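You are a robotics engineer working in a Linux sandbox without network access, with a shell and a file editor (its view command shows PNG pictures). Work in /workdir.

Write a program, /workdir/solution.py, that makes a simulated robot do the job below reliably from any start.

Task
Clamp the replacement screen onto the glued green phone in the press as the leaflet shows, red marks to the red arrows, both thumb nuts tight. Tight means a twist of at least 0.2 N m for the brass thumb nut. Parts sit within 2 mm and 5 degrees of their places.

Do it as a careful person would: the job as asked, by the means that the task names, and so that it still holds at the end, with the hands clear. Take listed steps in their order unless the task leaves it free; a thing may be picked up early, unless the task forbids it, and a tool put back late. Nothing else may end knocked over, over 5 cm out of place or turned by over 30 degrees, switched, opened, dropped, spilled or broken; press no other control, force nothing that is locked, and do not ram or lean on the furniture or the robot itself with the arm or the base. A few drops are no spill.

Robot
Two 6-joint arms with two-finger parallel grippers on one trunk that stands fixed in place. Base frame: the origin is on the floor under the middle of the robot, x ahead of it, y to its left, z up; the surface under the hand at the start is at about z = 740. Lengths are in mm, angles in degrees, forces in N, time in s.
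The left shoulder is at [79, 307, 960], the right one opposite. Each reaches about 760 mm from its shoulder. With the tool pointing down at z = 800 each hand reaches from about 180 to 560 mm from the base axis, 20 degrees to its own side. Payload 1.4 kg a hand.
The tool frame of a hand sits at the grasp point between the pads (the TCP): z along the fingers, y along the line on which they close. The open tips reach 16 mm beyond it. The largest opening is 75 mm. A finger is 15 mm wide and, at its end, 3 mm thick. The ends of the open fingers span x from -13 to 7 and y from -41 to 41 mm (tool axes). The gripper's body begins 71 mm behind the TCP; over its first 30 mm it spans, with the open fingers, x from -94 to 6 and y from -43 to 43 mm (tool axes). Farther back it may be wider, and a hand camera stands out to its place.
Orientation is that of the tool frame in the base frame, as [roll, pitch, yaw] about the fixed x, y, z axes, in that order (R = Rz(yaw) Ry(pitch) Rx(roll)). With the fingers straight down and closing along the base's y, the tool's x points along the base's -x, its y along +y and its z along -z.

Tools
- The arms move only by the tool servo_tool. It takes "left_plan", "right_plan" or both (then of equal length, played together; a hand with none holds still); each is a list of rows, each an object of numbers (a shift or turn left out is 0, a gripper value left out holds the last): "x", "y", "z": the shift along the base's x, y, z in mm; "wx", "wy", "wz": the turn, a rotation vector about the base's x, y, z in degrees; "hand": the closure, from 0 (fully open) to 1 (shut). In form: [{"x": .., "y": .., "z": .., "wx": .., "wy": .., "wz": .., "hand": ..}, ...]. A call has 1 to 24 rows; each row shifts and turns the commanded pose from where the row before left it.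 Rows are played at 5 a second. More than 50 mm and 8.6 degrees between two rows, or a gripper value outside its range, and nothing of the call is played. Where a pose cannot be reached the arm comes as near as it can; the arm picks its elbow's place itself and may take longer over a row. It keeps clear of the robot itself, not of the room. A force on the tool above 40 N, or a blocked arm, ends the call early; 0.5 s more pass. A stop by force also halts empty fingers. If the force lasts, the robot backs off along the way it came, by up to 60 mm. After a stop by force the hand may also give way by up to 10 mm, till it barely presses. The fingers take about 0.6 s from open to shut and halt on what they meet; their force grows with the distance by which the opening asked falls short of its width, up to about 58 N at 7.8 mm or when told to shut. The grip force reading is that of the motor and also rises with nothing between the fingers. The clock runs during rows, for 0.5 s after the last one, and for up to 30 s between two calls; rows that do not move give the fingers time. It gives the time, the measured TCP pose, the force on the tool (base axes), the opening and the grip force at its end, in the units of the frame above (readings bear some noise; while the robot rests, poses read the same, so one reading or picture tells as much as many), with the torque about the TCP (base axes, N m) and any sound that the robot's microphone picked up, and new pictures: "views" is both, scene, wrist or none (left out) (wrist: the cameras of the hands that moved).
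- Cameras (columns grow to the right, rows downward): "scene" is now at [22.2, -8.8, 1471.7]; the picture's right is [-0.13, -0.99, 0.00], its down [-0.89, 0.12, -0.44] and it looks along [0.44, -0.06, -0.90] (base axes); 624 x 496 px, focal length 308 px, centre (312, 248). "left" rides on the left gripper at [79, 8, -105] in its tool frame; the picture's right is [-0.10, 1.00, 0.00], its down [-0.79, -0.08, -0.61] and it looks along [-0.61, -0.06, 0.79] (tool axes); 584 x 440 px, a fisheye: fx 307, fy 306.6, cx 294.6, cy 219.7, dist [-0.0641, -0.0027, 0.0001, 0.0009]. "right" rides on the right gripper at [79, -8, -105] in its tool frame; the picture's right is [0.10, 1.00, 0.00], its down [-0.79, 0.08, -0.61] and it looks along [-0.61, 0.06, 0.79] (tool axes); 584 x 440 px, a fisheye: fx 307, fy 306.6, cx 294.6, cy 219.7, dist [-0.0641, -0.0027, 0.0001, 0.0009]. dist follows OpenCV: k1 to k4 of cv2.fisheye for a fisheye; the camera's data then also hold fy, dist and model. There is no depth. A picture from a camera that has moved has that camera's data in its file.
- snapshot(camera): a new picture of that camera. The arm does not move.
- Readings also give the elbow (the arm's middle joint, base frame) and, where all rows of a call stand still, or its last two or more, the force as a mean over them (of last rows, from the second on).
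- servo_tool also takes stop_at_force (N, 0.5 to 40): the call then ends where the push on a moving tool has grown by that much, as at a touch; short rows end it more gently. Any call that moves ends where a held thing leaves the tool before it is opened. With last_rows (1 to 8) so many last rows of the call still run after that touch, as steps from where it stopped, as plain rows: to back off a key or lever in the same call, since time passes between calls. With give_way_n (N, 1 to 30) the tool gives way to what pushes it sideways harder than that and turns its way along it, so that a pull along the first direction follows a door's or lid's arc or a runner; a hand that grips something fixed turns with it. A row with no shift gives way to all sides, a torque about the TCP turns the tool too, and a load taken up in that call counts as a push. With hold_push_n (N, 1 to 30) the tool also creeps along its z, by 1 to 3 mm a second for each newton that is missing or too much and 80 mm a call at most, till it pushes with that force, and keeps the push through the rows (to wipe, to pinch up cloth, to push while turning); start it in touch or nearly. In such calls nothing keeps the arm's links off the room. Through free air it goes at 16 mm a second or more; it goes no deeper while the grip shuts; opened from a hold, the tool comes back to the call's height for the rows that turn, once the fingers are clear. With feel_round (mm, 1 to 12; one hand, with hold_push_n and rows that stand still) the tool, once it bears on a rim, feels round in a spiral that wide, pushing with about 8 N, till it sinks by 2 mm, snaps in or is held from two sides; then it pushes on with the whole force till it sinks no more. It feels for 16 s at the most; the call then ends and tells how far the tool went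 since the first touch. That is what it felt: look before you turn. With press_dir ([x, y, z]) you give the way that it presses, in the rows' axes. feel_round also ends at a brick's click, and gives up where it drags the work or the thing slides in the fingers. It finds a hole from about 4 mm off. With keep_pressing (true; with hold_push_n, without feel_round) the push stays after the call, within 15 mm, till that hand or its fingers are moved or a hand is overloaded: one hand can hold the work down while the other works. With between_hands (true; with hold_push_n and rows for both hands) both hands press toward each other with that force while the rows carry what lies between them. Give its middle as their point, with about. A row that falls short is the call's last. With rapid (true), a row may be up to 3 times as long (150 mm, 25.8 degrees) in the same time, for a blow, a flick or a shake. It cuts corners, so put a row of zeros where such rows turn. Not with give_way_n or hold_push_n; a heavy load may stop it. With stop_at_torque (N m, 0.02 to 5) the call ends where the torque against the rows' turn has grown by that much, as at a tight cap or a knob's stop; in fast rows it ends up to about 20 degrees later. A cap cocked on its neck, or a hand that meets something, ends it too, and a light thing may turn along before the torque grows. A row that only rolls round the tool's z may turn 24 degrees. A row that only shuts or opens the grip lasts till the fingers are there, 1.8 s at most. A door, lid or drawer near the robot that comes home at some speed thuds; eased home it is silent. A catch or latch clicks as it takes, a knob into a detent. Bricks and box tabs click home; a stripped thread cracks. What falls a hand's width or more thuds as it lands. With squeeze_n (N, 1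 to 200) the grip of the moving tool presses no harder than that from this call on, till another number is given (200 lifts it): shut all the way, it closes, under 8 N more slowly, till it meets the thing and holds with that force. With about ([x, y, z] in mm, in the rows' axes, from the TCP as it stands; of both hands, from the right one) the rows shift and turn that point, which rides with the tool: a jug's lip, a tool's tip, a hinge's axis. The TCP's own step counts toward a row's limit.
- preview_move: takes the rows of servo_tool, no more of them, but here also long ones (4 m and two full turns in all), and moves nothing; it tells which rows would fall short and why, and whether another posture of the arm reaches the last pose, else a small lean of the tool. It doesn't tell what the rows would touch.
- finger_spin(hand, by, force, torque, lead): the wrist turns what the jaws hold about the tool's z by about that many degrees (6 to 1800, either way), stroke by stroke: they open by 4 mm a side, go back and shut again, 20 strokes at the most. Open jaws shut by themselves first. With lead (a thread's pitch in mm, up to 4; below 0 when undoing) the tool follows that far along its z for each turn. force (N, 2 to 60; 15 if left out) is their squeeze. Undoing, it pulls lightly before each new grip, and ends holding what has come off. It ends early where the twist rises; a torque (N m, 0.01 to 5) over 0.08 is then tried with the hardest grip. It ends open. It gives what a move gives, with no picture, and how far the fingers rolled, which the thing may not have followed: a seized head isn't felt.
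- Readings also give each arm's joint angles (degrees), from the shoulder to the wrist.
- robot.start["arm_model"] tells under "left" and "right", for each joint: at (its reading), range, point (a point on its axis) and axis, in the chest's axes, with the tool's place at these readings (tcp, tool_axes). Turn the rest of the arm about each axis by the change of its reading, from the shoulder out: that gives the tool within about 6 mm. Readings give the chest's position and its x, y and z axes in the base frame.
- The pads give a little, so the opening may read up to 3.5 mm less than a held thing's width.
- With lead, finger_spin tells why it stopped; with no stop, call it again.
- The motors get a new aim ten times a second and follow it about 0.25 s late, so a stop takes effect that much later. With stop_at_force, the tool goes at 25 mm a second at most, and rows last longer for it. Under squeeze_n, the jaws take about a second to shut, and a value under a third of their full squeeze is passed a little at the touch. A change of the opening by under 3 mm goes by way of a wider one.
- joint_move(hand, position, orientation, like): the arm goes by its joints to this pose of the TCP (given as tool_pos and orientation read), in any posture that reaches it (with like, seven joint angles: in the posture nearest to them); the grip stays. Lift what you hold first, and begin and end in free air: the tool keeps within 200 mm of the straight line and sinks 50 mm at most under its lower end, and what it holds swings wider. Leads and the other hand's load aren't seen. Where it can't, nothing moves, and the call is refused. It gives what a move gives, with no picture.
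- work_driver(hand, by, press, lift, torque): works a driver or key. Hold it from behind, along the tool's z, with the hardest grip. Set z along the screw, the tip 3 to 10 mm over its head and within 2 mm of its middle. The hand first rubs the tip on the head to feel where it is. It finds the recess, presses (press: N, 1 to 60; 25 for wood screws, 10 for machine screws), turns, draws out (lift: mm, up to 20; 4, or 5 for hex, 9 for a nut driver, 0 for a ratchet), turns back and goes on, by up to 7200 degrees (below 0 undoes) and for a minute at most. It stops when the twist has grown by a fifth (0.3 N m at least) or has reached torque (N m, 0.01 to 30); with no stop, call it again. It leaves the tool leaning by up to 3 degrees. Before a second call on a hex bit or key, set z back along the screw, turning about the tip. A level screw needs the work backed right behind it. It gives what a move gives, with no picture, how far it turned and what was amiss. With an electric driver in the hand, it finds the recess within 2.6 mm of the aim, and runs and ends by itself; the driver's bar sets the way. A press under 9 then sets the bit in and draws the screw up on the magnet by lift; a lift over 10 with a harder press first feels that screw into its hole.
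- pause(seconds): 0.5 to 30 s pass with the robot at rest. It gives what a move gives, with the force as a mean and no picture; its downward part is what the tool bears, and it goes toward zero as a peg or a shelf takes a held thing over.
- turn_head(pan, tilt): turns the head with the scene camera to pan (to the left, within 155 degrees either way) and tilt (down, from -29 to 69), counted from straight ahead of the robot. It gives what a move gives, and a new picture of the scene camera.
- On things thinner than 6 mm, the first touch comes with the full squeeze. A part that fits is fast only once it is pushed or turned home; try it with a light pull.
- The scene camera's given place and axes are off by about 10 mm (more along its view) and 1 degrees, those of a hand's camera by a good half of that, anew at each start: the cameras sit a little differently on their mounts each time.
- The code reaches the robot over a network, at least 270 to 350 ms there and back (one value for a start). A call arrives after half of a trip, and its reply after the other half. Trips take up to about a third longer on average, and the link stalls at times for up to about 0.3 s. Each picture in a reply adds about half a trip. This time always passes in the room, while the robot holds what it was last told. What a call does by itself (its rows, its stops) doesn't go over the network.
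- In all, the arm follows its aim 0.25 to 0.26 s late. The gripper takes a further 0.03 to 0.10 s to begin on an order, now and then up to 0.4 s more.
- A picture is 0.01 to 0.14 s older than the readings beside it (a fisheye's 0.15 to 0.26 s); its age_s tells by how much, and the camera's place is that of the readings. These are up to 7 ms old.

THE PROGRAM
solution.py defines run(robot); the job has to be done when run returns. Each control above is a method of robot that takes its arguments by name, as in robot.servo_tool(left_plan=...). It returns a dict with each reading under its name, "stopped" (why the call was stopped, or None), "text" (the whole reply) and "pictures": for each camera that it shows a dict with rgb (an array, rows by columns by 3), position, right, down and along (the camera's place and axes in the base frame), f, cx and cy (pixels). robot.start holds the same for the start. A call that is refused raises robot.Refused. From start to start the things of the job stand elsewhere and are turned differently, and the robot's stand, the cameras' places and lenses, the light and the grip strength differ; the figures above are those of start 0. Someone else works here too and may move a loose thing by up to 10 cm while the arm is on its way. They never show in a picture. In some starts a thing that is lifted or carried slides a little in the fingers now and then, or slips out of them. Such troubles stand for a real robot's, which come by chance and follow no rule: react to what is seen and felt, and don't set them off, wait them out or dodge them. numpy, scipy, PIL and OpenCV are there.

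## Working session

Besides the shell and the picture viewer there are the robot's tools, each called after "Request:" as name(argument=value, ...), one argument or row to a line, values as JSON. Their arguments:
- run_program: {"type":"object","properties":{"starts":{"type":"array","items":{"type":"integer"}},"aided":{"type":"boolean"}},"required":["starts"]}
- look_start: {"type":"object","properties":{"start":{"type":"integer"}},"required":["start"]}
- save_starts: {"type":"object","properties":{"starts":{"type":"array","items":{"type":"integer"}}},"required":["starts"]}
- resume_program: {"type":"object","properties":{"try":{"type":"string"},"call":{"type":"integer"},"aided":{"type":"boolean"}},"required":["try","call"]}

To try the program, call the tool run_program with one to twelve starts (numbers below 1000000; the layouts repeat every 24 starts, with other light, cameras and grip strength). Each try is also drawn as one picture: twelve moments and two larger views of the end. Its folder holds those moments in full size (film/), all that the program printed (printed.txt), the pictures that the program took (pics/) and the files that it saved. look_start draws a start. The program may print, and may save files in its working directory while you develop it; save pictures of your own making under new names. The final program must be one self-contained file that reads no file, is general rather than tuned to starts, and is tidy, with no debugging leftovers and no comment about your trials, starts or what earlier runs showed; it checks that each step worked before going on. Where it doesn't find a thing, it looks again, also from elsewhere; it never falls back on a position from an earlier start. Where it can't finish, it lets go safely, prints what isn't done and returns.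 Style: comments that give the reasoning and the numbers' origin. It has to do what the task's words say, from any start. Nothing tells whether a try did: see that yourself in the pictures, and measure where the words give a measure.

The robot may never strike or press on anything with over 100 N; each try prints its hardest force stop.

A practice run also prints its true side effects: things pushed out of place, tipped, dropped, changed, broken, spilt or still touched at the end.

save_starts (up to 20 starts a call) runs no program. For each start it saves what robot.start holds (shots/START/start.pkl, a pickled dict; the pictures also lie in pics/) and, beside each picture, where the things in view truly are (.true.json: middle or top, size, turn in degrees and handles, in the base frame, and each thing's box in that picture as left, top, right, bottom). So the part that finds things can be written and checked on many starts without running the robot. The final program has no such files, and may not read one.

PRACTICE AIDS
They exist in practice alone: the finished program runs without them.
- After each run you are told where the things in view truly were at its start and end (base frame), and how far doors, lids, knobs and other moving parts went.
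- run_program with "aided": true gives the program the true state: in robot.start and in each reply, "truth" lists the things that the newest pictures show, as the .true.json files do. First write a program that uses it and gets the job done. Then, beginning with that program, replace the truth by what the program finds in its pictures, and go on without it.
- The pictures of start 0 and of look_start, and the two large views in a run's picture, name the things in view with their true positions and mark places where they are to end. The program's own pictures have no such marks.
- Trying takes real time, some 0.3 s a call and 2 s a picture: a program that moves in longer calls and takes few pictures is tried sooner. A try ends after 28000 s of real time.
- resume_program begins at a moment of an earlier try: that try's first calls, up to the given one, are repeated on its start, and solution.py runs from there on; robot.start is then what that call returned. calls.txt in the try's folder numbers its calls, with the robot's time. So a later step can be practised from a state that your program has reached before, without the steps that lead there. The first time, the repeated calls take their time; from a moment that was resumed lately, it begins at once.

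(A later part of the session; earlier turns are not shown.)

```bash
cd /workdir && cat src/50_job.py; sed -n 278,296p src/60_steps.py; cat src/70_run.py
```

```text
# ---------------------------------------------------------------- finding and handling things

# Per part: the board it waits on and how far up that board (mm); its top over the press's when in
# place; how far it slides down brackets or studs; how far the fingertips reach down its side; the
# height over its place at which it is let go, which keeps the fingertips off the part below
# and nearly 4 mm over the glue; the squeeze (N).
Part = namedtuple('Part', 'board row top guide depth gap squeeze')
PARTS = {PHONE: Part(GREY_BOARD, -46, 7, 4, 5.5, .5, 30),
         SCREEN: Part(GREY_BOARD, 50, 7.5, 0, 3.8, 7, 20),
         PAD: Part(BLACK_BOARD, -4, 13, 0, 4.6, 1, 20),
         PLATE: Part(BLACK_BOARD, 84, PLATE_TOP, STUD_TOP - 13, 6.3, 3.5, 40)}
NUT_DEPTH = NUT_HEAD - 1                # of the fingertips, down a nut's knurled head
NUT_SLIDE = 9.0                         # of a nut down its stud, before the thread takes
NUT_LEAD = 1.0                          # of the M6 thread, per turn
FREE = (10, 10, 10, 4, 4, 4)            # how far (mm, degrees) a fit may stray when nothing is known,
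LYING = (10, 10, .3, .4, .4, 4)         # when the thing's plane is known,
LOOSE_NUT = (10, 10, 1.5, .4, .4, 4)    # for a nut far from where the arm has learned its posture,
UPRIGHT = (10, 10, .1, .1, .1, .1)      # for a stud,
GRIPPED = (6, .15, 6, 3, 8, 3)          # and when it sits between the pads


class Bench(Body):
    """Knows where things are, and picks them up and sets them down."""

    def __init__(self, robot):
        super().__init__(robot)
        self.places = {}                # the last known pose of the press, the boards and the parts
        self.nuts = []                  # the poses of the nuts that lie loose
        self.stack = {}                 # the parts in the press, with their poses in its frame
        self.on_stud = {}               # per arm whose stud has its nut: the degrees that it has been turned
        self.homes = {}                 # where the press or a board stood before it was drawn near
        self.fumbled = 0                # how many nuts have been taken up and not set down as planned
        self.doubted = []               # places where a nut has been looked for in vain
        self.misses = 0                 # how often in a row the fingers have failed to get hold
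        self.setbacks = 0               # after each, first looks are taken from another place

    def park(self, *arms):
        """Beside the boards, where the scene camera sees past the arms."""
        for arm in arms:
            spot = arm.anchor @ shift(250, 470 * arm.side, 880)
            arm.rise().go(pinch(spot, 0, arm.bearing(spot))).wait()

    def stud(self, arm):
        """The top of the stud on an arm's side."""
        studs = [self.places[PRESS] @ shift(x, 0, STUD_TOP) for x in (-STUD_X, STUD_X)]
        return shift(*max(studs, key=lambda stud: stud[1, 3] * arm.side)[:3, 3])

    def nut_top(self, arm):
        """How far the nut on an arm's stud stands over that stud."""
        return max(-NUT_SLIDE - self.on_stud[arm] / 360 * NUT_LEAD, PLATE_TOP - STUD_TOP) + NUT_HEIGHT

    def other(self, arm):
        return self.left if arm is self.right else self.right

    def arm_for(self, place):
        return min(self.arms, key=lambda arm: apart(arm.foot, place))

    def ground(self, place):
        """The height of the table, or of what covers it there."""
        tops = [(shape, self.places[shape]) for shape in (GREY_BOARD, BLACK_BOARD, PRESS)]
        tops += [(shape, self.places[PRESS] @ seat) for shape, seat in self.stack.items()]
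        return max([top[2, 3] for shape, top in tops if outside(hull_of(shape.at(top)), place) < 4], default=TABLE)

    def survey(self):
        """Finds all that lies loose with the scene camera, from other head poses if need be."""
        for pan, tilt in np.roll([(0, 58), (-12, 54), (12, 62)], -self.setbacks, 0).tolist():
            picture = Picture(self.take(self.robot.turn_head(pan=pan, tilt=tilt))['pictures']['scene'])
            missing = self.find_things(picture)
            if not missing:
                return
        raise Trouble(f'the {missing.name} is nowhere to be seen')

    def find_things(self, picture):
        """Notes the places of the things in a scene picture; gives the first that isn't there."""
        camera = picture.camera

        def find(shape, middle, height, reach, least):
            plane = inv(camera) @ shift(*middle[:2, 3], height)
            pattern = self.press_seen_from(camera, True) if shape is PRESS else shape
            rough = [picture.search(pattern, plane, reach, (yaw - 5, yaw, yaw + 5), 2.5) for yaw in range(0, 360, 15)]
            fine = [picture.search(pattern, seen, (8, 8), range(-3, 4), 1.5, (.97, .985, 1, 1.015, 1.03))
                    for _, seen in sorted(rough, key=lambda hit: hit[0])[-6:]]
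            score, seen = max(fine, key=lambda hit: hit[0])
            seen[:3, 3] *= (height - camera[2, 3]) / (camera[2, :3] @ seen[:3, 3])
            where = level(camera @ seen, height)
            if shape not in (PRESS, PHONE, SCREEN) and where[1, 0] > 0:     # both ends are alike
                where = where @ turn('z', 180)
            if shape is PRESS and self.stack and where[:2, 0] @ middle[:2, 0] < 0:      # its arrows may be hidden
                where = where @ turn('z', 180)
            if score > least:
                self.places[shape] = where
            return score > least

        if not find(PRESS, self.places.get(PRESS, shift(500)), PRESS_TOP, (160, 160) if self.stack else (280, 400), .25):
            return PRESS
        loose = [shape for shape in PARTS if shape not in self.stack]
        for shape in loose:
            # A part that is needed later may lie hidden under one that has slipped out of the fingers.
            if not find(shape, shift(500), RIB_TOP + shape.height, (280, 600), .25):
                if shape is loose[0] or shape not in self.places:
                    return shape
        for shape in (PHONE, PAD):
            board = PARTS[shape].board
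            if not find(board, self.places.get(board, self.places[shape]), BOARD_TOP, (130, 130), .4):
                return board
        covers = [shape.at(inv(camera) @ self.places[shape]) for shape in loose]
        covers += [NUT.at(inv(camera) @ over(self.stud(arm), self.nut_top(arm))) for arm in self.on_stud]
        nuts = []
        for score, seen in picture.nut_spots(inv(camera) @ shift(500, 0, TABLE + 13), (320, 600), covers):
            # It lies on the highest thing in its line of sight.
            tops = np.array([PRESS_TOP + PLATE_TOP, PRESS_TOP, BOARD_TOP, TABLE]) + NUT_HEIGHT
            places = [shift(*on_plane(shift(z=top - 2), camera, camera @ seen), top) for top in tops]
            nut = next(nut for nut in places if self.ground(nut) > nut[2, 3] - NUT_HEIGHT - 2)
            # A hand reaches about 700 mm from its arm's foot, and this camera errs by up to 60 out there.
            away = apart(self.arm_for(nut).foot, nut)
            doubts = (away > 700) + sum(apart(nut, place) < 30 for place in self.doubted)
            if away < 760 and abs(nut[1, 3]) < 580:
                nuts.append((score * .7 ** doubts, nut))
        self.nuts = [nut for _, nut in sorted(nuts, key=lambda hit: -hit[0])[:2 - len(self.on_stud)]]
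        return NUT if len(self.nuts) + len(self.on_stud) < 2 else None

    def vantage(self, arm, tool):
        """The pose for a first look at a thing, varied with each setback."""
        varied = tool @ shift(*[(0, 0, 0), (10, 20, -10), (10, -20, -10), (20, 0, -25)][self.setbacks % 4])
        return aloft(varied if arm.reaches(varied, margin=10) else tool)

    def look(self, arm):
        """Plays what is queued and takes the hand's picture, once the arm has come to rest."""
        if arm.rows:
            arm.wait()
        self.play()
        return self.picture(arm.name)

    def see(self, arm, picture, shape, guess, reach=6, stray=FREE, covers=()):
        """Fits a thing that lies within `reach` mm of the guess in a hand's picture."""
        covers = arm.covers() + [carry(inv(arm.camera), cloud) for cloud in covers]
        expected, wide, metal = inv(arm.camera) @ guess, reach > 10, shape in (NUT, NUT_TOP, STUD)
        yaws = (0,) if metal else np.arange(-12, 13, 3) if wide else (-3, -1.5, 0, 1.5, 3)
        pattern = nut_silhouette(np.eye(4), inv(expected)[:3, 3]) if shape is NUT else shape

        def search(*scales):
            return picture.search(pattern, expected, (reach, reach), yaws, 1.5 if wide else .8, scales, covers)[1]

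        def fits(starts, passes):
            return [picture.fit(shape, start, expected if stray is GRIPPED else start, np.diag(np.square(stray)), covers, reaches)
                    for start in starts for reaches in passes]

        starts = [search(1)]
        if wide and stray is FREE:      # it may lie higher, lower or aslant
            starts += [search(.92, .96), search(1.04, 1.08, 1.14)]
            starts += [starts[0] @ turn(axis, by) for axis in 'xy' for by in (-12, 12)]
        fit = max(fits(starts, [(5, 4, 3, 2, 2)] + [(10, 7, 5, 4, 3, 2, 2)] * wide), key=lambda fit: fit.hits)
        if shape in (PAD, PLATE):       # the two edges of the near wall look alike, and may have been mixed up
            fit = max(fits([fit.seen @ shift(x) for x in (0, -2, 2)], [(2, 2, 2)]), key=lambda fit: fit.share)
        self.note(arm, picture, shape, guess, fit, 0)  #DEV
        if fit.share < (.4 if metal or PLATE in self.stack else .55) or fit.hits < min(.15 * len(shape.points), 20):
            raise Trouble(f'the {shape.name} is not where it was expected')
        return fit

    def press_seen_from(self, camera, with_plate):
        """The press, less the edges that the parts in it hide. The plate hides most, so it stands in for them."""
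        if not self.stack:
            return PRESS
        eye = (inv(self.places[PRESS]) @ camera)[:3, 3]
        areas = [hull_of(shadow(shape.at(seat), eye)) for shape, seat in self.stack.items()]
        samples = PRESS.samples[[all(outside(area, shift(*spot)) > 1.2 for area in areas) for spot in shadow(PRESS.points, eye)]]
        if with_plate and PLATE in self.stack:
            samples = np.r_[samples, np.c_[carry(self.stack[PLATE], PLATE.points), PLATE.samples[:, 3:]]]
        return Shape(PRESS.name, PRESS.rim, PRESS.height, samples)

    def see_press(self, arm, picture, reach=6, with_plate=True):
        """Gives the press's pose. An arm's own idea of a place is off by up to 15 mm, so it is tied to it."""
        press = self.places[PRESS]
        covers = [arm.load.at(arm.tool @ arm.held)] if arm.load else []
        covers += [NUT.at(over(self.stud(side), self.nut_top(side))) for side in self.on_stud if reach <= 10]
        fit = self.see(arm, picture, self.press_seen_from(arm.camera, with_plate), press, reach, covers=covers)
        if reach <= 10 or PLATE not in self.stack:
            arm.learn(PRESS, fit, PRESS_TOP)
        seen = arm.camera @ fit.seen
        arm.anchor = shift(*-on_plane(shift(*press[:3, 3]), arm.camera, seen)) @ arm.anchor
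        self.places[PRESS] = flat(*press[:3, 3], yaw_of(seen))
        return self.see_press(arm, picture) if reach > 10 and self.stack else arm.camera @ fit.seen

    def see_part(self, arm, picture, shape, guess, reach):
        """The pose of a loose part. One that lies flat on its ribs also tells the arm its posture."""
        fit = self.see(arm, picture, shape, guess, reach)
        where = arm.camera @ fit.seen
        if abs(where[2, 3] - shape.height - RIB_TOP) < 4 and tilt_of(where) < 3 and self.ground(where) == BOARD_TOP:
            arm.learn(shape, fit, RIB_TOP + shape.height)
            return level(arm.camera @ fit.seen)
        return level(where) if tilt_of(where) < 2 else where

    def see_board(self, arm, board):
        """The scene camera leaves a board's place unsure by 2 cm, so a hand goes over its front to look."""
        front = shift(*carry(self.places[board], (0, -40, 0)))
        arm.open_to(45).travel(self.vantage(arm, pinch(front, 0, arm.bearing(front), self.tilt_for(arm, front) + 3)))
        fit = self.see(arm, self.look(arm), board, self.places[board], 35, LYING)
        self.places[board] = level(arm.camera @ fit.seen, BOARD_TOP)
        return self.places[board]

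    def see_nut(self, arm, picture, guess, reach, shape=NUT):
        guess = flat(*guess[:3, 3], direction(arm.camera, guess))
        fit = self.see(arm, picture, shape, guess, reach, LOOSE_NUT if shape is NUT else LYING)
        return shift(*(arm.camera @ fit.seen)[:3, 3])

    def see_load(self, arm, picture, reach=6):
        """Measures how the held thing sits in the fingers."""
        guess = arm.tool @ shift(y=-arm.held[1, 3]) @ arm.held
        # A nut is too small to show its distance.
        shape, stray = (NUT_TOP, LYING) if arm.load is NUT else (arm.load, GRIPPED)
        arm.held = arm.mount @ self.see(arm, picture, shape, guess, reach, stray).seen

    def grasp(self, arm, tool, shape, where, squeeze):
        """Closes the fingers on a thing, from just above it, and lifts it."""
        opening = arm.opening
        self.misses += 1
        for _ in range(6):
            blocked = not self.settle(arm.go(tool, .15).wait(), tool, 2, .9, 12)
            if blocked:     # a finger that has landed on something beside it may slide off as it closes in
                self.settle(arm.open_to(shape.width + 2, 3), tool, 2, .9, 3)
            self.shut(squeeze, arm)
            width = arm.opening
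            print('shut', shape.name, arm.opening, (inv(where) @ arm.tips)[:3, 3], 'blocked' * blocked)  #DEV
            if arm.grips(shape.width):
                self.misses = 0
                arm.load, arm.held, arm.taken_at = shape, inv(arm.tool) @ where, arm.tool
                arm.rise()
                return
            if blocked or shape is not SCREEN:
                break
            # The thin screen is easily passed over, or the wider phone under it is caught instead.
            tool = over(tool, (arm.tool - tool)[2, 3] + np.sign(width - shape.width))
            arm.open_to(opening, 3)
        raise Trouble(f'the fingers shut to {width:.0f} mm, not on the {shape.name}')

    def shove(self, arm, *places):
        """Moves the shut fingertips slowly from one place to another."""
        start, end = (pinch(place, 0, arm.bearing(place), self.tilt_for(arm, *places)) for place in places)
        self.settle(arm.open_to(0).travel(start).wait(), start, 3, 1.5)
        arm.go(end, .08).rise()
        self.play()

    def let_go(self, arm):
        arm.slacken().open_to(arm.opening + 25, 3).rise()
        arm.load = None

    def depth_on(self, shape, where):
        """On the stack the fingertips have to stay over the phone, which is wider than screen and pad."""
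        on_stack = shape in (SCREEN, PAD) and self.ground(where) > PRESS_TOP
        return PARTS[shape].depth - 1.1 * on_stack

    def grip_on(self, arm, shape, where, tilt):
        """A tool pose across a part's middle, camera to the arm's own side; None if out of reach."""
        options = itertools.product((0, 3, -3, 6, -6, 9, -9, 12, -12), (0, 1.5, -1.5, 3, -3))
        for twist, lean in sorted(options, key=lambda option: abs(option[0]) + 3 * abs(option[1])):
            tool = pinch(where, self.depth_on(shape, where), 90 - 90 * arm.side + twist, tilt, lean)
            if arm.reaches(tool):
                return tool

    def reach_out(self, arm, depth, *places):
        """The least outward tilt with which a hand gets to all these places."""
        for tilt in range(0, 52, 3):
            if arm.reaches(*[pinch(place, depth, arm.bearing(place), tilt) for place in places], margin=10 - tilt / 12):
                return tilt
        return np.inf

    def tilt_for(self, arm, *places):
        tilt = self.reach_out(arm, NUT_DEPTH, *places)
        if tilt == np.inf:
            self.doubted += places
            raise Trouble(f'what lies at {places[0][:2, 3].round()} is out of reach')
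        return tilt

    def find_nut(self, arm, nut, tilt=0, twists=(0, 45, -45, 90, -90)):
        """Brings the open hand over a loose nut, turned by the first of these angles that leaves room
        for the fingers and tilted by at least that much. Gives the nut's pose, so turned, and the tilt."""
        def crowding(twist):
            fingers = [nut @ turn('z', arm.bearing(nut) + twist) @ shift(y=aside) for aside in (-26, 26)]
            return not arm.reaches(pinch(nut, NUT_DEPTH, arm.bearing(nut) + twist, tilt)), max(nut[2, 3] - NUT_HEAD, *map(self.ground, fingers))

        where, twist = nut, min(twists, key=crowding)
        self.doubted.append(nut)
        arm.open_to(45)
        for above, reach in ((60, 45), (18, 8)):
            tilt = max(tilt, self.tilt_for(arm, where))
            tool = over(pinch(where, NUT_DEPTH, arm.bearing(where) + twist, tilt), above)
            arm.travel(self.vantage(arm, tool)) if reach > 10 else arm.go(tool, .5)
            where = self.see_nut(arm, self.look(arm), level(where, nut[2, 3]), reach)
        self.doubted.pop()
        return where @ turn('z', arm.bearing(where) + twist), tilt

    def pick_nut(self, arm, nut, tilt, depth=NUT_DEPTH):
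        where, tilt = self.find_nut(arm, nut, tilt)
        self.fumbled += 1
        # Tilted fingers touch with their near corner, which has to come abreast of the nut's middle.
        self.grasp(arm, pinch(where @ shift(5 * np.sin(np.radians(tilt))), depth, 0, tilt), NUT, where, 50)
        self.nuts = [other for other in self.nuts if other is not nut]

    def set_down(self, arm, tool):
        """Lays the held thing on the table, a board or its ribs."""
        self.settle(arm.travel(over(tool, 12)).go(over(tool, .5), .1).wait(), over(tool, .5), 3, 1.5, 3)
        self.let_go(arm)
        self.play()

    def shelve_nut(self, nut):
        """Moves a nut to the free front of a board, well away from the press. Gives its new pose."""
        boards = [self.places[board] for board in [BLACK_BOARD] + [GREY_BOARD] * (SCREEN in self.stack)]
        board = min(boards, key=lambda board: apart(self.arm_for(board).foot, nut))
        arm, others = self.arm_for(board), [other for other in self.nuts if other is not nut]
        spots = [shift(*carry(board, (x, -78, NUT_HEIGHT))) for x in (-65, 0, 65)]
        spot = max(spots, key=lambda spot: (all(apart(spot, other) > 50 for other in others), apart(spot, self.places[PRESS])))
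        if apart(nut, spot) < 15:
            return nut
        self.park(self.other(arm))
        self.play()
        # This deep the fingers also get hold of the head of a nut that lies hub up.
        self.pick_nut(arm, nut, self.tilt_for(arm, spot), NUT_HEIGHT - 4 if self.fumbled else NUT_DEPTH)
        self.set_down(arm, self.holding_nut_at(arm, spot))
        self.fumbled -= 1
        self.nuts.append(spot)
        return spot

    def holding_nut_at(self, arm, place):
        """The tool pose that brings the held nut to a place and points away from the arm's foot."""
        return place @ turn('z', arm.bearing(place) - yaw_of(inv(arm.held)) - 180) @ inv(arm.held)

    def clear_way(self, *clouds):
        """Takes the loose nuts out of the area that these point clouds span."""
        for nut in list(self.nuts):
            if self.ground(nut) == TABLE and outside(hull_of(*clouds), nut) < NUT_RADIUS + 12:
                self.shelve_nut(nut)

    def drag(self, arms, move):
        """Shifts what these hands grip, and lets go. Gives the shift that was made."""
        starts, way = {arm: arm.tool for arm in arms}, move[:2, 3]
        asked = made = np.zeros(2)
        # A hand that trails far, or has to push with twice what the loaded press takes, has met something.
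        while (way - made) @ way > 3 * np.linalg.norm(way) and np.linalg.norm(asked - made) < 55:
            asked = asked + (way - made) * min(.6, 9 / np.linalg.norm(way - made))
            for arm in arms:
                aim = arm.solve(shift(*asked) @ starts[arm])[0]
                aim[3:5] += (arm.aim - arm.joints)[3:5]     # the wrist yields by 5 mm a newton, which is made up for
                arm.aim_at(np.clip(aim, -JOINT_LIMITS, JOINT_LIMITS), 1)
            self.play()
            made = np.mean([(arm.tool - starts[arm])[:2, 3] for arm in arms], 0)
            print('drag', way, asked, made, [arm.force for arm in arms], [round((arm.tool - starts[arm])[2, 3]) for arm in arms])  #DEV
            if max(np.linalg.norm(arm.force[:2]) for arm in arms) > 22:
                break
        for arm in arms:        # unloaded first, or the hands would jump when they open
            arm.slacken().wait()
        self.play()
        made = np.mean([(arm.tool - starts[arm])[:2, 3] for arm in arms], 0)
        for arm in arms:
            arm.slacken().open_to(45, 3).rise()
        self.play()
        return shift(*made)
        arm.note_droop()
        arm.go(on_arc(hover), .1)
        for attempt in range(45):
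            play = .5 + .01 * attempt       # the brackets leave 0.5 mm, and their edges guide a little
            seen = misfit()
            print('misfit', to_step(seen), error(arm.joints), arm.force, arm.aim - arm.joints)  #DEV
            if self.nudge(arm, error):
                continue
            if shape is SCREEN:
                break
            # An aim 13 mm beyond a touch presses with about 4 N, enough to slip past an edge.
            arm.sink(off(arm.joints)[2] - entry + (13 if part.guide else 1))
            seen = misfit()
            print('lowered', to_step(seen), shape.at(seen)[:, 2].max(), arm.force)  #DEV
            if shape.at(seen)[:, 2].max() < entry - 1.5 if part.guide else apart(seen, np.eye(4)) < play + .4:
                if part.guide and seen[2, 3] > gap + 2:
                    self.settle(arm.go(tool(gap), .1).wait(), tool(gap), 3, 1.5, 3)
                break
            arm.go(on_arc(hover + 3)).go(on_arc(hover), .05)


def run(robot):
    job = Job(robot)
    while job.setbacks < 25:
        try:
            job.work()
            print('The screen is clamped onto the phone and both nuts are tight.')
            return
        except (Trouble, robot.Refused) as trouble:
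            print(f'Looking again, since {trouble}.')
            job.setbacks += 1
    try:
        job.free_hands()
    except (Trouble, robot.Refused) as trouble:
        print(f'The hands may not be clear, since {trouble}.')
    print(f"Not done: {'; '.join(job.undone())}.")
```

```bash
cd /workdir && cat src/10_geom.py src/20_things.py; cat dev/build.sh; cat dev/sub.py; cat dev/a61.py
```

```text
import itertools
from collections import namedtuple

import cv2
import numpy as np
from scipy.spatial.transform import Rotation


class Trouble(Exception):
    """A step did not work out; the text says what was seen or felt."""


# ---------------------------------------------------------------- poses
# A pose is a 4x4 matrix. A "step" is six numbers: a shift (mm) and a rotation vector (degrees).

def pose(place=(0, 0, 0), axes=np.eye(3)):
    m = np.eye(4)
    m[:3, :3], m[:3, 3] = axes, place
    return m


def shift(x=0.0, y=0.0, z=0.0):
    return pose((x, y, z))


def turn(axis, degrees):
    c, s = np.cos(np.radians(degrees)), np.sin(np.radians(degrees))
    i, j = {'x': (1, 2), 'y': (2, 0), 'z': (0, 1)}[axis]
    m = np.eye(4)
    m[i, i], m[i, j], m[j, i], m[j, j] = c, -s, s, c
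    return m


def inv(m):
    return pose(-m[:3, :3].T @ m[:3, 3], m[:3, :3].T)


def carry(m, points):
    return np.asarray(points, float) @ m[:3, :3].T + m[:3, 3]


def from_step(step):
    return pose(step[:3], Rotation.from_rotvec(step[3:], degrees=True).as_matrix())


def to_step(m):
    return np.r_[m[:3, 3], Rotation.from_matrix(m[:3, :3]).as_rotvec(degrees=True)]


def step_map(m):
    """The matrix that rewrites a small step given in frame m as one in m's parent frame."""
    out = np.kron(np.eye(2), m[:3, :3])
    out[:3, 3:] = np.radians(np.cross(m[:3, 3], m[:3, :3].T).T)
    return out


def slopes_of(function, at):
    """The Jacobian, by small differences."""
    return np.array([function(at + step) - function(at) for step in np.eye(len(at)) * .01]).T / .01


def yaw_of(m):
    return np.degrees(np.arctan2(m[1, 0], m[0, 0]))


def tilt_of(m):
    return np.degrees(np.arccos(np.clip(m[2, 2], -1, 1)))


def flat(x, y, z, yaw=0.0):
    return shift(x, y, z) @ turn('z', yaw)


def level(m, height=None):
    """The same pose without its tilt, and at another height if one is given."""
    return flat(*m[:2, 3], m[2, 3] if height is None else height, yaw_of(m))


def wrap(degrees):
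    return (degrees + 180) % 360 - 180


def apart(a, b):
    """Level distance between two poses."""
    return float(np.hypot(*(a[:2, 3] - b[:2, 3])))


def direction(a, b):
    """The yaw that points from one pose to another."""
    x, y = b[:2, 3] - a[:2, 3]
    return np.degrees(np.arctan2(y, x))


def shadow(points, eye):
    """Where the lines of sight to some points pass through the plane z = 0."""
    return eye[:2] + (points - eye)[..., :2] * eye[2] / (eye[2] - points[..., 2:])


def on_plane(plane, camera, thing):
    """Where a thing appears to be, in a plane's x and y."""
    return shadow((inv(plane) @ thing)[:3, 3], (inv(plane) @ camera)[:3, 3])


def hull_of(*clouds):
    """The area, seen from above, that some point clouds span."""
    return cv2.convexHull(np.vstack(clouds)[:, :2].astype('f4'))


def outside(area, place):
    """How far a pose lies outside an area; below 0 within it."""
    return -cv2.pointPolygonTest(area, place[:2, 3].tolist(), True)

# ---------------------------------------------------------------- the things
# Sizes were measured in close pictures. Each thing's frame has its origin in the middle of its
# top face and x along its length; the red marks and the red arrows are at the -x end.

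TABLE = 740.0           # height of the table, as the robot's description gives it
BOARD_TOP = TABLE + 6   # both boards are 6 mm thick ...
RIB_TOP = TABLE + 13    # ... and carry each part on two ribs, 7 mm high
PRESS_TOP = TABLE + 14.5
RIB_X, RIB_WIDTH = 35.5, 8.0
STUD_X, STUD_TOP, PLATE_TOP = 78.0, 36.5, 21.0           # in the press's frame
NUT_HEIGHT, NUT_HEAD, NUT_RADIUS, HUB_RADIUS = 15.0, 9.0, 13.4, 6.0     # a knurled head on a narrower hub

# An outline is looked for in the mix of red, green and blue in which its inside is the brighter.
MIXES = {'light': (.33, .33, .33), 'dark': (-.4, -.4, -.2), 'red': (1, -.5, -.5), 'green': (-.5, 1, -.5),
         'not green': (.5, -1, .5), 'yellow': (.5, .5, -1), 'blue': (-1, 0, 1), 'not blue': (0, -.5, -.5),
         'glass': (-.4, -.4, -.2), 'brass': (.5, .5, -1), 'steel': (1, 0, -1)}
RED, GLASS, BRASS, STEEL = map(list(MIXES).index, ('red', 'glass', 'brass', 'steel'))


def mixed(rgb, mix):
    grey = rgb @ np.array(list(MIXES.values())[mix], 'f4')
    if mix not in (BRASS, STEEL):
        return grey
    # Bare metal mirrors the room, from near black to near white: only its hue is to be trusted.
    return (np.maximum if mix == BRASS else np.minimum)(grey, 0) * 170 / (rgb.max(-1) + 30)


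def box(x0, x1, y0, y1, radius=0.0):
    """Corners of a rectangle, anticlockwise, rounded if a radius is given."""
    r = radius
    middles = [(x1 - r, y1 - r), (x0 + r, y1 - r), (x0 + r, y0 + r), (x1 - r, y0 + r)]
    return np.array([(x + r * np.cos(a), y + r * np.sin(a)) for k, (x, y) in enumerate(middles)
                     for a in np.radians(90 * k + np.linspace(0, 90, 4 if r else 1))])


def circle(x, y, radius, corners=12):
    a = np.linspace(0, 2 * np.pi, corners, endpoint=False)
    return (x, y) + radius / np.cos(np.pi / corners) * np.c_[np.cos(a), np.sin(a)]


def outline(corners, mix, z=0.0, wall=0.0, spacing=3.0):
    """Sample points along a level outline: place, direction, mix, height of the wall below."""
    corners = np.array(corners, float)
    if cv2.contourArea(corners.astype('f4'), True) < 0:
        corners = corners[::-1]
    samples = []
    for a, b in zip(corners, np.roll(corners, -1, 0)):
        length = np.linalg.norm(b - a)
        count = max(1, int(length / spacing))
        for t in (np.arange(count) + .5) / count:
            samples.append([*(a + t * (b - a)), z, *(b - a) / length, 0, list(MIXES).index(mix), wall])
    return samples


class Shape:
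    """What the cameras can see of a thing: its rim, its thickness and its edges."""

    def __init__(self, name, rim, height, samples):
        self.name, self.rim, self.height = name, np.array(rim, float), height
        self.length, self.width = np.ptp(self.rim, axis=0)
        self.samples = samples = np.array(samples, float)
        self.points, self.along = samples[:, :3], samples[:, 3:6]
        self.mix, self.wall = samples[:, 6].astype(int), samples[:, 7]

    def at(self, place):
        """The thing's body, as a point cloud, when it has that pose."""
        top = np.array(outline(self.rim, 'light', spacing=6))[:, :3]
        return carry(place, np.r_[top, top - (0, 0, self.height)])


def press_shape():
    rim = box(-95, 95, -46, 46, 6)
    edges = outline(rim, 'dark', -.7, 14, 6)
    corner = np.array([(34, 37.5), (68, 37.5), (68, 12.5), (63, 12.5), (63, 30.5), (34, 30.5)])
    for side in (-1, 1):
        edges += outline(corner * (1, side), 'light', 4) + outline(corner * (-1, side), 'light', 4)
        edges += outline([(-91, 28.2 * side), (-91, 39.8 * side), (-78.4, 34 * side)], 'red', .1)
    return Shape('press', rim, 15, edges)


def phone_shape():
    rim = box(-62.2, 61.8, -29.5, 29.5, 7)
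    return Shape('phone', rim, 7,
                 outline(rim, 'green', 0, 6) + outline(box(-60.4, 60, -27.7, 27.7, 5), 'not green', -.7)
                 + outline(box(-46.5, -29.4, -22.8, 2.9), 'red', -2.2) + outline(box(-57, -53.3, -7, 7), 'red', -2.2)
                 + outline(box(-24.7, 41.5, -21.8, 21.8), 'dark', -2.2) + outline(box(45.8, 52.4, -7, 7), 'dark', -2.2))


def screen_shapes():
    """The whole screen, and only its red mark, slit and lens, which show on any background."""
    rim = box(-60, 60, -27.5, 27.5, 5)
    marks = (outline(box(-58.1, -49.45, -23.4, -10.7), 'red', spacing=1.5)
             + outline(box(-55, -53.35, -6.4, 6.4), 'light', spacing=1.5)
             + outline(circle(-54.15, 14.75, 1.3), 'light'))
    return Shape('screen', rim, 2, outline(rim, 'glass', 0, 2) + marks), Shape("screen's mark", rim, 2, marks)


def pad_shape():
    rim = box(-58.8, 58.8, -26.8, 26.8, 5)
    return Shape('pad', rim, 6, outline(rim, 'yellow', -.4, 5.2))


def plate_shape():
    half = np.array([(61.3, -26.9), (87.7, -13), (87.7, 13), (61.3, 26.9)])
    rim = np.r_[half, -half]
    holes = [outline(circle(x, 0, 4), 'not blue') for x in (-STUD_X, STUD_X)]
    return Shape('plate', rim, 8, outline(rim, 'blue', 0, 8) + holes[0] + holes[1])


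def nut_shape():
    rim = circle(0, 0, NUT_RADIUS, 36)
    return Shape('nut', rim, NUT_HEIGHT, outline(rim, 'brass', -.4, NUT_HEAD) + outline(circle(0, 0, 3, 8), 'dark'))


def nut_silhouette(lie, eye):
    """How a nut with this pose appears from there, drawn on the plane z = 0."""
    head, hub = (hull_of(shadow(carry(lie, [(x, y, z) for x, y in circle(0, 0, radius, 36) for z in (0, -height)]), eye))
                 for radius, height in ((NUT_RADIUS, NUT_HEAD), (HUB_RADIUS, NUT_HEIGHT)))
    samples = [sample for one, other in ((head, hub), (hub, head)) for sample in outline(one[:, 0], 'brass', spacing=1.5)
               if outside(other, shift(*sample[:2])) > 0]
    return Shape('nut', head[:, 0], NUT_HEIGHT, samples)


def nut_top_shape():
    """Only the hole and the far rim, seen from -x: over the press the near wall mirrors the plate."""
    rim = circle(0, 0, NUT_RADIUS, 36)
    hole = np.array(outline(circle(0, 0, 2.8, 10), 'brass')) * (1, 1, 1, -1, -1, 1, 1, 1)
    return Shape("nut's top", rim, NUT_HEIGHT, [*hole, *(s for s in outline(rim, 'brass', -.4) if s[0] > -3)])


def stud_shape():
    """A stud as it shows against the plate, on an upright plane (y up) through its hole's near edge."""
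    rim = np.r_[[(-3, 9)], circle(0, 3, 2.9)[6:], [(3, 3), (3, 9)]]
    return Shape('stud', rim, 0, [sample for sample in outline(rim, 'steel', spacing=1) if sample[1] < 9])


def board_shape(name, length, width):
    rim = box(-length / 2, length / 2, -width / 2, width / 2, 8)
    return Shape(name, rim, 6, outline(rim, 'dark', -.5, 5, 6))


def finger_shape(opening):
    """The silhouette of both fingers in the tool frame: up the outside, over the tip, down the back."""
    line = np.array([(4.8, 24.9, -67), (7.2, 23.1, -50.1), (7, 7.5, -12.3), (6.9, 2.65, 15.8), (6, 0, 15.3),
                     (-4.4, 0, 15.4), (-16.7, -.1, 1), (-54.8, 2.5, -41)]) + (0, opening / 2, 0)
    samples = []
    for side in (1, -1):
        for a, b, count in zip(line * (1, side, 1), line[1:] * (1, side, 1), (5, 14, 14, 3, 4, 10, 14)):
            for t in np.linspace(0, 1, count + 4)[2:-2]:
                samples.append([*(a + t * (b - a)), *side * (b - a) / np.linalg.norm(b - a),
                                list(MIXES).index('dark'), 0])
    return Shape('fingers', line[:, :2], 0, samples)


PRESS, STUD, NUT, NUT_TOP = press_shape(), stud_shape(), nut_shape(), nut_top_shape()
PHONE, PAD, PLATE = phone_shape(), pad_shape(), plate_shape()
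SCREEN, SCREEN_MARKS = screen_shapes()
GREY_BOARD, BLACK_BOARD = board_shape('grey board', 190, 220), board_shape('black board', 220, 260)


#!/bin/bash
# build.sh [state.pkl] : dev build
cd /workdir
(for f in src/[1-8]*.py; do cat $f; echo; done; cat dev/dbg.py; [ -n "$1" ] && python dev/mkstate.py $1; cat dev/${2:-e20}.py) > solution.py
python -m py_compile solution.py && python -m pyflakes solution.py 2>/dev/null | head
def sub(f,a,b):
    f='/workdir/'+f;s=open(f).read();assert s.count(a)==1,(f,a,s.count(a));open(f,'w').write(s.replace(a,b))
def cut(f,a,b,new):
    f='/workdir/'+f;s=open(f).read();i=s.index(a);k=s.index(b,i+1) if b else len(s);open(f,'w').write(s[:i]+new+s[k:])
import sys,glob,re,numpy as np
def span(e): return np.sqrt(264**2+252.24**2+2*264*252.24*np.cos(np.radians(e-13.76)))
for f in sorted(glob.glob('runs/'+sys.argv[1]+'/log.txt')):
    out={'left':[],'right':[]};first=True;side='left';call=0
    for l in open(f):
        if l.startswith('    nudge'):
            e,q,g=[np.array(x.split(),float) for x in re.findall(r'\[([^\]]*)\]',l)]
            if first and side: out[side].append('%d:%.1f'%(call,span(q[2]+g[2])-span(q[2])))
            first=False
        else:
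            first=True;m=re.match(r"== \w+ \['(left|right)",l)
            if m: side=m[1]
            if l.startswith('== slide_press'): side=None
            m=re.match(r"== .* call (\d+)",l)
            if m: call=int(m[1])
            if l.startswith(('TROUBLE call','hop')) and ('ended early' in l or 'hop' in l):
                for o in out.values(): o.append('|R|')
            if l.startswith('== clamp'): break
    print(f.split('start')[1][:-8],' '.join(out['right'])[:230])
```

```bash
cd /workdir && cat src/30_vision.py; cat dev/e20.py; cat dev/dbg.py 2>/dev/null | head -80; ls dev | head -200 | tr '\n' ' '
```

```text
# ---------------------------------------------------------------- pictures

class Fit:
    """A thing's pose in a camera's frame, how sure it is, and how well the edges agree."""

    def __init__(self, seen, information, hits, visible):
        self.seen, self.information, self.hits = seen, information, hits
        self.share = hits / max(visible, 1)


class Picture:
    def __init__(self, shot):
        self.rgb = shot['rgb'].astype('f4')
        axes = np.array([shot['right'], shot['down'], shot['along']]).T
        self.camera = pose(shot['position'], Rotation.from_matrix(axes).as_matrix())
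        self.focal = np.array([shot['f'], shot.get('fy', shot['f'])])
        self.centre = np.array([shot['cx'], shot['cy']])
        self.dist = shot.get('dist')
        # The lens blurs light, not grey values: only with the gamma undone does an edge stay put.
        self.light = 255 * (self.rgb / 255) ** 2.2
        self.hidden = np.ones(self.rgb.shape[:2], 'u1')
        self.hidden[3:-3, 3:-3] = 0
        if self.dist is not None:       # a fisheye's picture ends 300 px from its centre
            rows, columns = np.indices(self.hidden.shape)
            self.hidden[np.hypot(columns - self.centre[0], rows - self.centre[1]) > 300] = 1

    def pixels(self, points):
        """Where points given in the camera's frame lie in the picture."""
        if self.dist is None:
            return points[..., :2] / np.maximum(points[..., 2:], 1) * self.focal + self.centre
        radius = np.linalg.norm(points[..., :2], axis=-1, keepdims=True) + 1e-9
        angle = np.arctan2(radius, points[..., 2:])
        bent = angle * np.polyval([*self.dist[::-1], 1], angle ** 2)
        return points[..., :2] / radius * bent * self.focal + self.centre

    @staticmethod
    def sample(image, pixels, how=cv2.INTER_LINEAR):
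        return cv2.remap(image, pixels.astype('f4'), None, how, borderMode=cv2.BORDER_REPLICATE)

    def mask(self, covers):
        """The pixels that are lost to the picture's border or to bodies (point clouds) in the way."""
        hidden = np.zeros_like(self.hidden)
        for points in covers:
            cv2.fillConvexPoly(hidden, cv2.convexHull(self.pixels(points).round().astype('i4')), 1)
        return cv2.dilate(hidden, np.ones((5, 5), 'u1')) | self.hidden

    def edges_of(self, shape, seen):
        """A shape's edges for this view: a wall that faces the camera shows its foot as well."""
        foot = shape.points - shape.wall[:, None] * (0, 0, 1)
        facing = ((inv(seen)[:3, 3] - shape.points) * np.cross(shape.along, (0, 0, 1))).sum(1) > 0
        top_px, normal = self.normals(seen, shape.points, shape.along)
        wall_px = facing * np.abs(((self.pixels(carry(seen, foot)) - top_px) * normal).sum(1))
        # The two edges of a wall under 3 px wide blur into one, about halfway down.
        blurred = (wall_px > 0) & (wall_px < 3)
        top = np.where(blurred[:, None], (shape.points + foot) / 2, shape.points)
        both = wall_px >= 3
        weight = np.where(blurred, 1 / (1 + wall_px ** 2), np.where(both, .5, 1))
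        mirrored = both & (shape.mix == BRASS)      # nothing sure parts a brass wall from its top
        return (np.r_[top, foot[both]], np.r_[shape.along, shape.along[both]],
                np.r_[shape.mix, shape.mix[both]], np.r_[weight * ~mirrored, weight[both]])

    def normals(self, seen, points, along):
        px = self.pixels(carry(seen, points))
        d = self.pixels(carry(seen, points + .1 * along)) - px
        return px, d[:, ::-1] * (-1, 1) / (np.linalg.norm(d, axis=1, keepdims=True) + 1e-9)

    def find_edges(self, px, normal, mix, reach):
        """Along each outward normal, the offset (px) of the nearest strong step, and if there is one."""
        ticks = np.arange(-reach - 3, reach + 3.1, .5)
        line = px[:, None] + ticks[None, :, None] * normal[:, None]
        sideways = (normal[:, ::-1] * (-1, 1))[:, None]
        grey, light = np.zeros((2, len(px), len(ticks)))
        for m in set(mix):
            for aside in (-1, 0, 1):    # three lines side by side average the grain away
                spots = (line + aside * sideways)[mix == m]
                grey[mix == m] += mixed(self.sample(self.rgb, spots, cv2.INTER_CUBIC), m) / 3
                light[mix == m] += mixed(self.sample(self.rgb if m >= BRASS else self.light, spots, cv2.INTER_CUBIC), m)
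        glare = (mix == GLASS) & (grey[:, 0] < -200)        # where black glass mirrors a lamp
        grey[glare], light[glare] = -grey[glare], -light[glare]
        fall = grey[:, 4:-8] - grey[:, 8:-4]
        best = np.argmax(fall * np.exp(-.5 * (ticks[6:-6] / reach) ** 2), 1)
        rows = np.arange(len(px))
        near = best[:, None] + 6 + np.arange(-4, 5)
        slope = light[rows[:, None], near - 1] - light[rows[:, None], near + 1]
        slope = np.maximum(slope - .4 * slope.max(1, keepdims=True), 1e-9)
        found = (fall[rows, best] > 4) & (best > 0) & (best < fall.shape[1] - 1)
        return (slope * ticks[near]).sum(1) / slope.sum(1), found

    def fit(self, shape, start, expected, spread, covers=(), reaches=(6, 4, 3, 2, 2)):
        """Draws a shape's edges onto the picture's. spread: covariance of a step from `expected`."""
        hidden, prior, seen = self.mask(covers), np.linalg.inv(spread), start
        for reach in reaches:
            points, along, mix, weight = self.edges_of(shape, seen)
            px, normal = self.normals(seen, points, along)
            visible = self.sample(hidden, px[None], cv2.INTER_NEAREST)[0] == 0
            offset, found = self.find_edges(px, normal, mix, reach)
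            found &= visible
            slopes = np.array([((self.pixels(carry(seen @ from_step(step), points)) - px) * normal).sum(1)
                               for step in np.eye(6) * .01]).T / .01
            strayed, step = to_step(inv(expected) @ seen), np.zeros(6)
            for scale in np.geomspace(reach, reach / 5, 5):     # outliers lose their say by and by
                say = found * weight / (1 + ((offset - slopes @ step) / scale) ** 2)
                information = slopes.T @ (slopes * say[:, None])
                step = np.linalg.solve(information + prior, slopes.T @ (say * offset) - prior @ strayed)
            seen = seen @ from_step(step)
        hit = found & (np.abs(offset - slopes @ step) < np.where(mix == BRASS, 1.6, .8))    # hues bleed
        return Fit(seen, information, weight[hit].sum(), weight[visible].sum())

    def from_above(self, plane, half_x, half_y, cell, covers=()):
        """The picture laid flat on a plane (given in the camera's frame); columns run along its x."""
        x, y = np.meshgrid(np.arange(-half_x, half_x, cell), np.arange(-half_y, half_y, cell))
        px = self.pixels(carry(plane, np.dstack([x, y, 0 * x])))
        return (self.sample(self.rgb, px, cv2.INTER_CUBIC),
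                self.sample(self.mask(covers), px, cv2.INTER_NEAREST) == 0)

    def search(self, shape, plane, reach, yaws, cell, scales=(1,), covers=()):
        """Slides a shape's edges over a plane. Gives the best score (0 to 1) and its pose."""
        spots = {yaw: shadow(carry(turn('z', yaw), shape.points), inv(plane)[:3, 3]) for yaw in yaws}
        size = int(np.abs(list(spots.values())).max() * max(scales) / cell) + 2
        half = (np.ceil(np.array(reach) / cell) + size) * cell
        image, visible = self.from_above(plane, *half, cell, covers)
        used, slopes = sorted(set(shape.mix)), []
        for m in used:
            dy, dx = np.gradient(cv2.GaussianBlur(mixed(image, m), (0, 0), 1))
            # Above some 3 grey values a cell only the edge's direction counts, so the light doesn't.
            # Red marks are small, but show even where glass mirrors a lamp: clear ones count threefold.
            worth, faint = (3, 14) if m == RED else (1, 3)
            slopes += [(worth * d * visible / np.sqrt(dx ** 2 + dy ** 2 + faint ** 2)).astype('f4') for d in (dx, dy)]
        layer = 2 * np.searchsorted(used, shape.mix)
        best = (-1, plane)
        for scale in scales:
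            for yaw in yaws:
                column, row = (spots[yaw] * scale / cell + size).round().astype(int).T
                inward = carry(turn('z', yaw + 90), shape.along)
                pattern = np.zeros((len(slopes), 2 * size + 1, 2 * size + 1), 'f4')
                np.add.at(pattern, (layer, row, column), inward[:, 0])
                np.add.at(pattern, (layer + 1, row, column), inward[:, 1])
                scores = sum(cv2.matchTemplate(s, p, cv2.TM_CCORR) for s, p in zip(slopes, pattern))
                _, score, _, where = cv2.minMaxLoc(scores / len(layer))
                if score > best[0]:
                    seen = plane @ flat(*((np.array(where) + size) * cell - half), 0, yaw)
                    seen[:3, 3] /= scale        # what looks larger is nearer
                    best = (score, seen)
        return best

    def nut_spots(self, plane, reach, covers=()):
        """Scores and poses of nut-sized discs that are yellower or brighter than all around them."""
        cell = 1.5
        image, visible = self.from_above(plane, *reach, cell, covers)
        red, green, blue = cv2.split(cv2.GaussianBlur(image, (0, 0), 2 / cell))
        looks = np.dstack([np.maximum(green - blue, 0) * 200 / (red + 30), np.minimum(red, green) * .6])

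        def shifted(by):
            return np.roll(looks, np.round(by / cell).astype(int), (0, 1))

        steps = [np.maximum(shifted(8 * way) - shifted(21 * way), 0).sum(2) for way in circle(0, 0, 1)]
        hole = np.min([shifted(7 * way)[..., 1] for way in circle(0, 0, 1, 6)], 0) - looks[..., 1]
        # The leaflet shows nuts too, but in front of those lies paper, which is paler than the table.
        hue, light = np.median(looks[visible], 0)
        paper = cv2.blur(((looks[..., 0] < .6 * hue) & (looks[..., 1] > light)).astype('f4'), (40, 60), anchor=(34, 30))
        scores = (np.sort(steps, 0)[:3].mean(0) + np.clip(hole, -15, 15)) * (visible & (red >= blue) & (paper < .25))
        peaks = np.argwhere((scores == cv2.dilate(scores, np.ones((25, 25)))) & (scores > 20))
        return [(scores[tuple(peak)], plane @ shift(*(peak[::-1] * cell - reach))) for peak in peaks]
_run=run
_work=Job.work
def _w(self):
    import traceback,sys
    if 'STATE' in globals() and not self.tuned: restore(self,STATE)
    try: _work(self)
    except Trouble as t: print('TROUBLE call',_N[0],t,'|',' '.join(f.name for f in traceback.extract_tb(sys.exc_info()[2]) if len(f.name)>2));_TR.append(str(t));self.setbacks+=25*(_TR.count(str(t))>=7);raise
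Job.work=_w;_TR=[]
def run(robot):
    def body(r):
        _run(r);r.snapshot(camera='scene');print('END',r.last['clock'],'calls',_N[0])
    logged(body)(robot)
    print(_TR,[l for l in open('log.txt') if l.startswith(('The screen is','Not done','END'))])
# ---- development hooks
import pickle
np.set_printoptions(precision=2,suppress=True,linewidth=170)
_ORDER=[];_LOG=[];_N=[0]
def _note(self,arm,picture,shape,guess,fit,score):
    print(f'  see#{picture.n} {arm.name[0]} {shape.name} score {score:.2f} share {fit.share:.2f} hits {fit.hits:.0f} at',to_step(arm.camera@fit.seen),'vs guess',to_step(inv(guess)@arm.camera@fit.seen),'off',arm.offsets)
    _LOG.append(dict(n=picture.n,arm=arm.name,shape=shape.name,seen=fit.seen,info=fit.information,joints=arm.joints,mount=arm.mount,opening=arm.opening,guess=guess,camera=arm.camera,share=fit.share))
    pickle.dump(_LOG,open('log.pkl','wb'))
Job.note=_note
_pic=Body.picture
def _picture(self,camera):
    p=_pic(self,camera);p.n=_N[0];return p
Body.picture=_picture
class Spy:
    def __init__(s,r):
        s._r=r;s.last={};s.start=r.start;s.Refused=r.Refused
        if not {'left','right'}<=set(r.start.get('pictures') or {}):
            s.start=s.pause(seconds=.5);s.start['pictures']={c:s.snapshot(camera=c)['pictures'][c] for c in ('left','right')}
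    def __getattr__(s,k):
        f=getattr(s._r,k)
        def g(**kw):
            _N[0]+=1;r=f(**kw);s.last={**getattr(s,'last',{}),**r}
            if r.get('pictures'): _ORDER.extend([_N[0]]*len(r['pictures']));pickle.dump(_ORDER,open('order.pkl','wb'))
            extra=[l for l in r.get('text','').split('\n') if l and not l.startswith(('left_','right_','clock','chest','head pan')) and 'joints allow' not in l]
            if k!='snapshot' and (extra or r.get('stopped')): print(f'  !call {_N[0]} {k}',r.get('stopped'),extra)
            return r
        return g
_settle=Body.settle
def _st(self,arm,tool,*a,**k):
    n=_N[0];ok=_settle(self,arm,tool,*a,**k)
    print(f'  settle in {_N[0]-n} calls, to call {_N[0]}',np.r_[arm.tips[:3,3]-carry(tool,FINGERTIP),to_step(arm.tool@inv(tool))[3:]])
    return ok
Body.settle=_st
_nudge=Body.nudge
def _nd(self,arm,error):
    if error.__qualname__.startswith('Body'): print('    nudge',error(arm.joints),arm.joints,arm.aim-arm.joints,round(arm.droop,2))
    return _nudge(self,arm,error)
Body.nudge=_nd
def tr(j,tag=''):
    T=j.robot.last.get('truth') or []
    if T: print('  TRUTH',tag,'; '.join('%s %s %d t%d'%(t['name'].split()[-1] if 'board' not in t['name'] else t['name'][:5],','.join('%d'%v for v in t['centre']),t['yaw'],t['tilt']) for t in T if 'leaflet' not in t['name']))
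def save(j,name):
    pickle.dump(dict(arms=[(a.belief,a.doubt,a.mount,a.anchor) for a in j.arms],places={k.name:v for k,v in j.places.items()},stack={k.name:v for k,v in j.stack.items()},homes={k.name:v for k,v in j.homes.items()},fumbled=j.fumbled,nuts=j.nuts,on_stud={a.name:v for a,v in j.on_stud.items()},friction={a.name:v for a,v in j.friction.items()},clamped=j.clamped,loads=[(a.load and a.load.name,a.held,a.taken_at) for a in j.arms]),open(name+'.pkl','wb'))
def restore(j,S):
    SH={v.name:v for v in globals().values() if isinstance(v,Shape)}
    for a,s in zip(j.arms,S['arms']): a.belief,a.doubt,a.mount,a.anchor=s
    j.retake_aims();j.tuned=True;j.fumbled=S.get('fumbled',1);S.setdefault('homes',{'press':S.get('home')})
    for k in ('places','stack','homes'): setattr(j,k,{SH[n]:v for n,v in S[k].items()})
    j.friction.update({getattr(j,n):v for n,v in S.get('friction',{}).items()});j.clamped=S.get('clamped',False)
    for a,s in zip(j.arms,S.get('loads',[])): a.load,a.held,a.taken_at=SH.get(s[0]),s[1],s[2]
    j.nuts=S['nuts'];j.on_stud={getattr(j,n):S['on_stud'][n] for n in S['on_stud']}
def _wrap(name):
    f=getattr(Job,name)
    def g(self,*a,**k):
        print('==',name,[getattr(x,'name',None) or (x[:3,3].round().tolist() if hasattr(x,'shape') and x.shape==(4,4) else x) for x in a],'call',_N[0],'t',getattr(self.robot,'last',{}).get('clock'))
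        if name in ('lay','put_nut_on','clamp','tidy_up','free_hands') and self.tuned: save(self,'s%d'%_N[0])
        try: return f(self,*a,**k)
        finally: tr(self,name)
    setattr(Job,name,g)
for _k in ('orient','survey','slide_press','slide_board','shelve_nut','pick_nut','pick_part','place_part','inspect','put_nut_on','spin_nut','tighten_nut','tidy_up','set_down','put_back','lay','clamp','free_hands','tip_nut_over','hub_is_up','turn_nut_over'): _wrap(_k)
def logged(body):
    def run(robot):
        import sys,traceback
        out=sys.stdout;sys.stdout=open('log.txt','w',buffering=1);msg='ok'
        try: body(Spy(robot))
        except Exception as e: traceback.print_exc(file=sys.stdout);msg='FAIL '+repr(e)[:200]
        sys.stdout=out;print(msg)
    return run
a1.py a10.py a11.py a12.py a13.py a14.py a15.py a16.py a17.py a18.py a19.py a2.py a20.py a21.py a22.py a23.py a24.py a25.py a26.py a27.py a28.py a29.py a3.py a30.py a31.py a32.py a33.py a34.py a35.py a36.py a37.py a38.py a39.py a4.py a40.py a41.py a42.py a43.py a44.py a45.py a46.py a47.py a48.py a49.py a5.py a50.py a51.py a52.py a53.py a54.py a55.py a56.py a57.py a58.py a59.py a6.py a60.py a61.py a7.py a8.py a9.py ba.py base.py build.sh dbg.py e1.py e10.py e11.py e12.py e13.py e14.py e2.py e20.py e21.py e22.py e23.py e24.py e25.py e26.py e27.py e28.py e3.py e4.py e5.py e6.py e7.py e8.py e9.py ed1.py ed2.py ed3.py ed4.py ed5.py ed6.py fake.py k1.py k2.py k3.py kin.py l2.sh lg.sh lib.py low.py mk25.py mk26.py mkstate.py mont.py nl.sh ov.py p30.py p31.py p32.py p33.py p34.py p35.py p36.py p37.py p38.py p39.py p40.py p41.py p42.py p43.py p44.py p45.py p46.py p47.py p48.py p49.py p50.py press0.pkl res.py sh.sh show.py st.py sub.py surveys.pkl tb.sh vis0.py vis1.py 
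```

```bash
cd /workdir && ls runs | tail -14; ls runs/054*77*/ | head; sed -n 20,32p runs/054*77*/calls.txt | cut -c1-420; python dev/a61.py '054*'
```

```text
052_start58
053_start59
054_start71
054_start72
054_start73
054_start74
054_start75
054_start76
054_start77
054_start78
054_start79
054_start80
054_start81
054_start82
calls.txt
film
film.png
log.pkl
log.txt
order.pkl
pics
printed.txt
s111.pkl
s281.pkl
20 60.3 s servo_tool
21 61.4 s servo_tool
22 63.7 s servo_tool
23 66.6 s servo_tool
24 66.9 s snapshot
25 68.5 s snapshot
26 73.6 s servo_tool
27 79.5 s servo_tool
28 80.8 s servo_tool
29 81.1 s snapshot
30 84.4 s servo_tool
31 84.8 s snapshot
32 86.9 s servo_tool
71 98:-0.6 135:-0.2 148:0.4 160:0.6 182:-0.8 182:-0.3 |R| |R|
72 93:-1.0 118:-0.7 222:-0.9 236:-0.9 244:-0.6 292:-0.9 292:-0.4 |R| 311:-1.2 311:-0.3 |R| 311:-0.5 |R|
73 |R| |R| 166:-0.2 191:-0.8 198:-0.6 202:-0.8 |R| 221:-0.0 243:1.0 249:0.1 270:1.0 270:-0.6 270:4.0 270:0.4 286:0.1 286:0.5 |R| 286:-0.4 |R| 336:-1.1 336:0.2 |R| 336:-0.5 |R|
74 8:0.2 14:-1.3 81:-1.2 116:-2.0 122:-1.0 142:-2.3 142:-0.6 |R| 172:1.0 178:-1.2 183:-0.4 183:0.4 |R|
75 |R| |R| 147:0.5 185:-0.3 196:-0.2 |R| 214:-0.4 220:0.1 238:-0.6 238:-0.4 |R| 262:0.3 274:-1.2 281:-1.0 281:0.5 |R| 281:-0.3 |R|
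76 8:-0.4 15:-1.9 118:-1.0 157:0.2 |R| 181:-0.3 189:-0.9 198:-1.0 294:0.3 |R| 315:-1.3 315:-0.8 322:-0.2 342:-0.4 350:-0.8 358:-0.8 |R| 376:0.7 376:-1.9 385:-1.0 393:-0.8 |R| 411:-1.4 411:-0.8 441:0.1 447:-0.3 473:-0.9 |R| 490:0.7 49
77 80:-1.0 113:-0.0 119:0.1 123:0.2 141:0.5 146:1.0 164:1.0 164:0.5 282:0.9 297:1.0 297:1.5 415:0.6 430:1.4 430:1.6 452:0.9 504:2.2 504:2.7 |R| 504:-0.4 |R| 542:-1.1 542:-0.4 |R|
78 8:-0.9 18:-1.0 113:-0.6 164:-1.7 171:-0.9 179:-1.8 242:-2.6 261:-3.2 275:-2.1 290:-0.4 297:-1.7 316:-1.1 316:-2.4 |R| |R| |R| |R|
79 84:-0.9 170:-0.7 176:0.8 192:-0.8 192:0.0 |R| 192:-0.5 |R| 230:-0.8 230:-0.3 |R|
80 99:-1.5 136:-0.6 142:-2.0 168:-1.0 168:-0.8 |R| 192:0.3 201:-1.2 207:-0.9 207:-0.5 |R|
81 8:-0.6 17:-0.3 174:0.6 228:-0.4 250:0.3 260:0.3 285:-0.6 285:-0.2 |R| 307:-0.8 307:-0.6 |R|
82 79:-1.9 164:-0.5 172:-0.9 198:-2.7 198:-0.9 |R|
```

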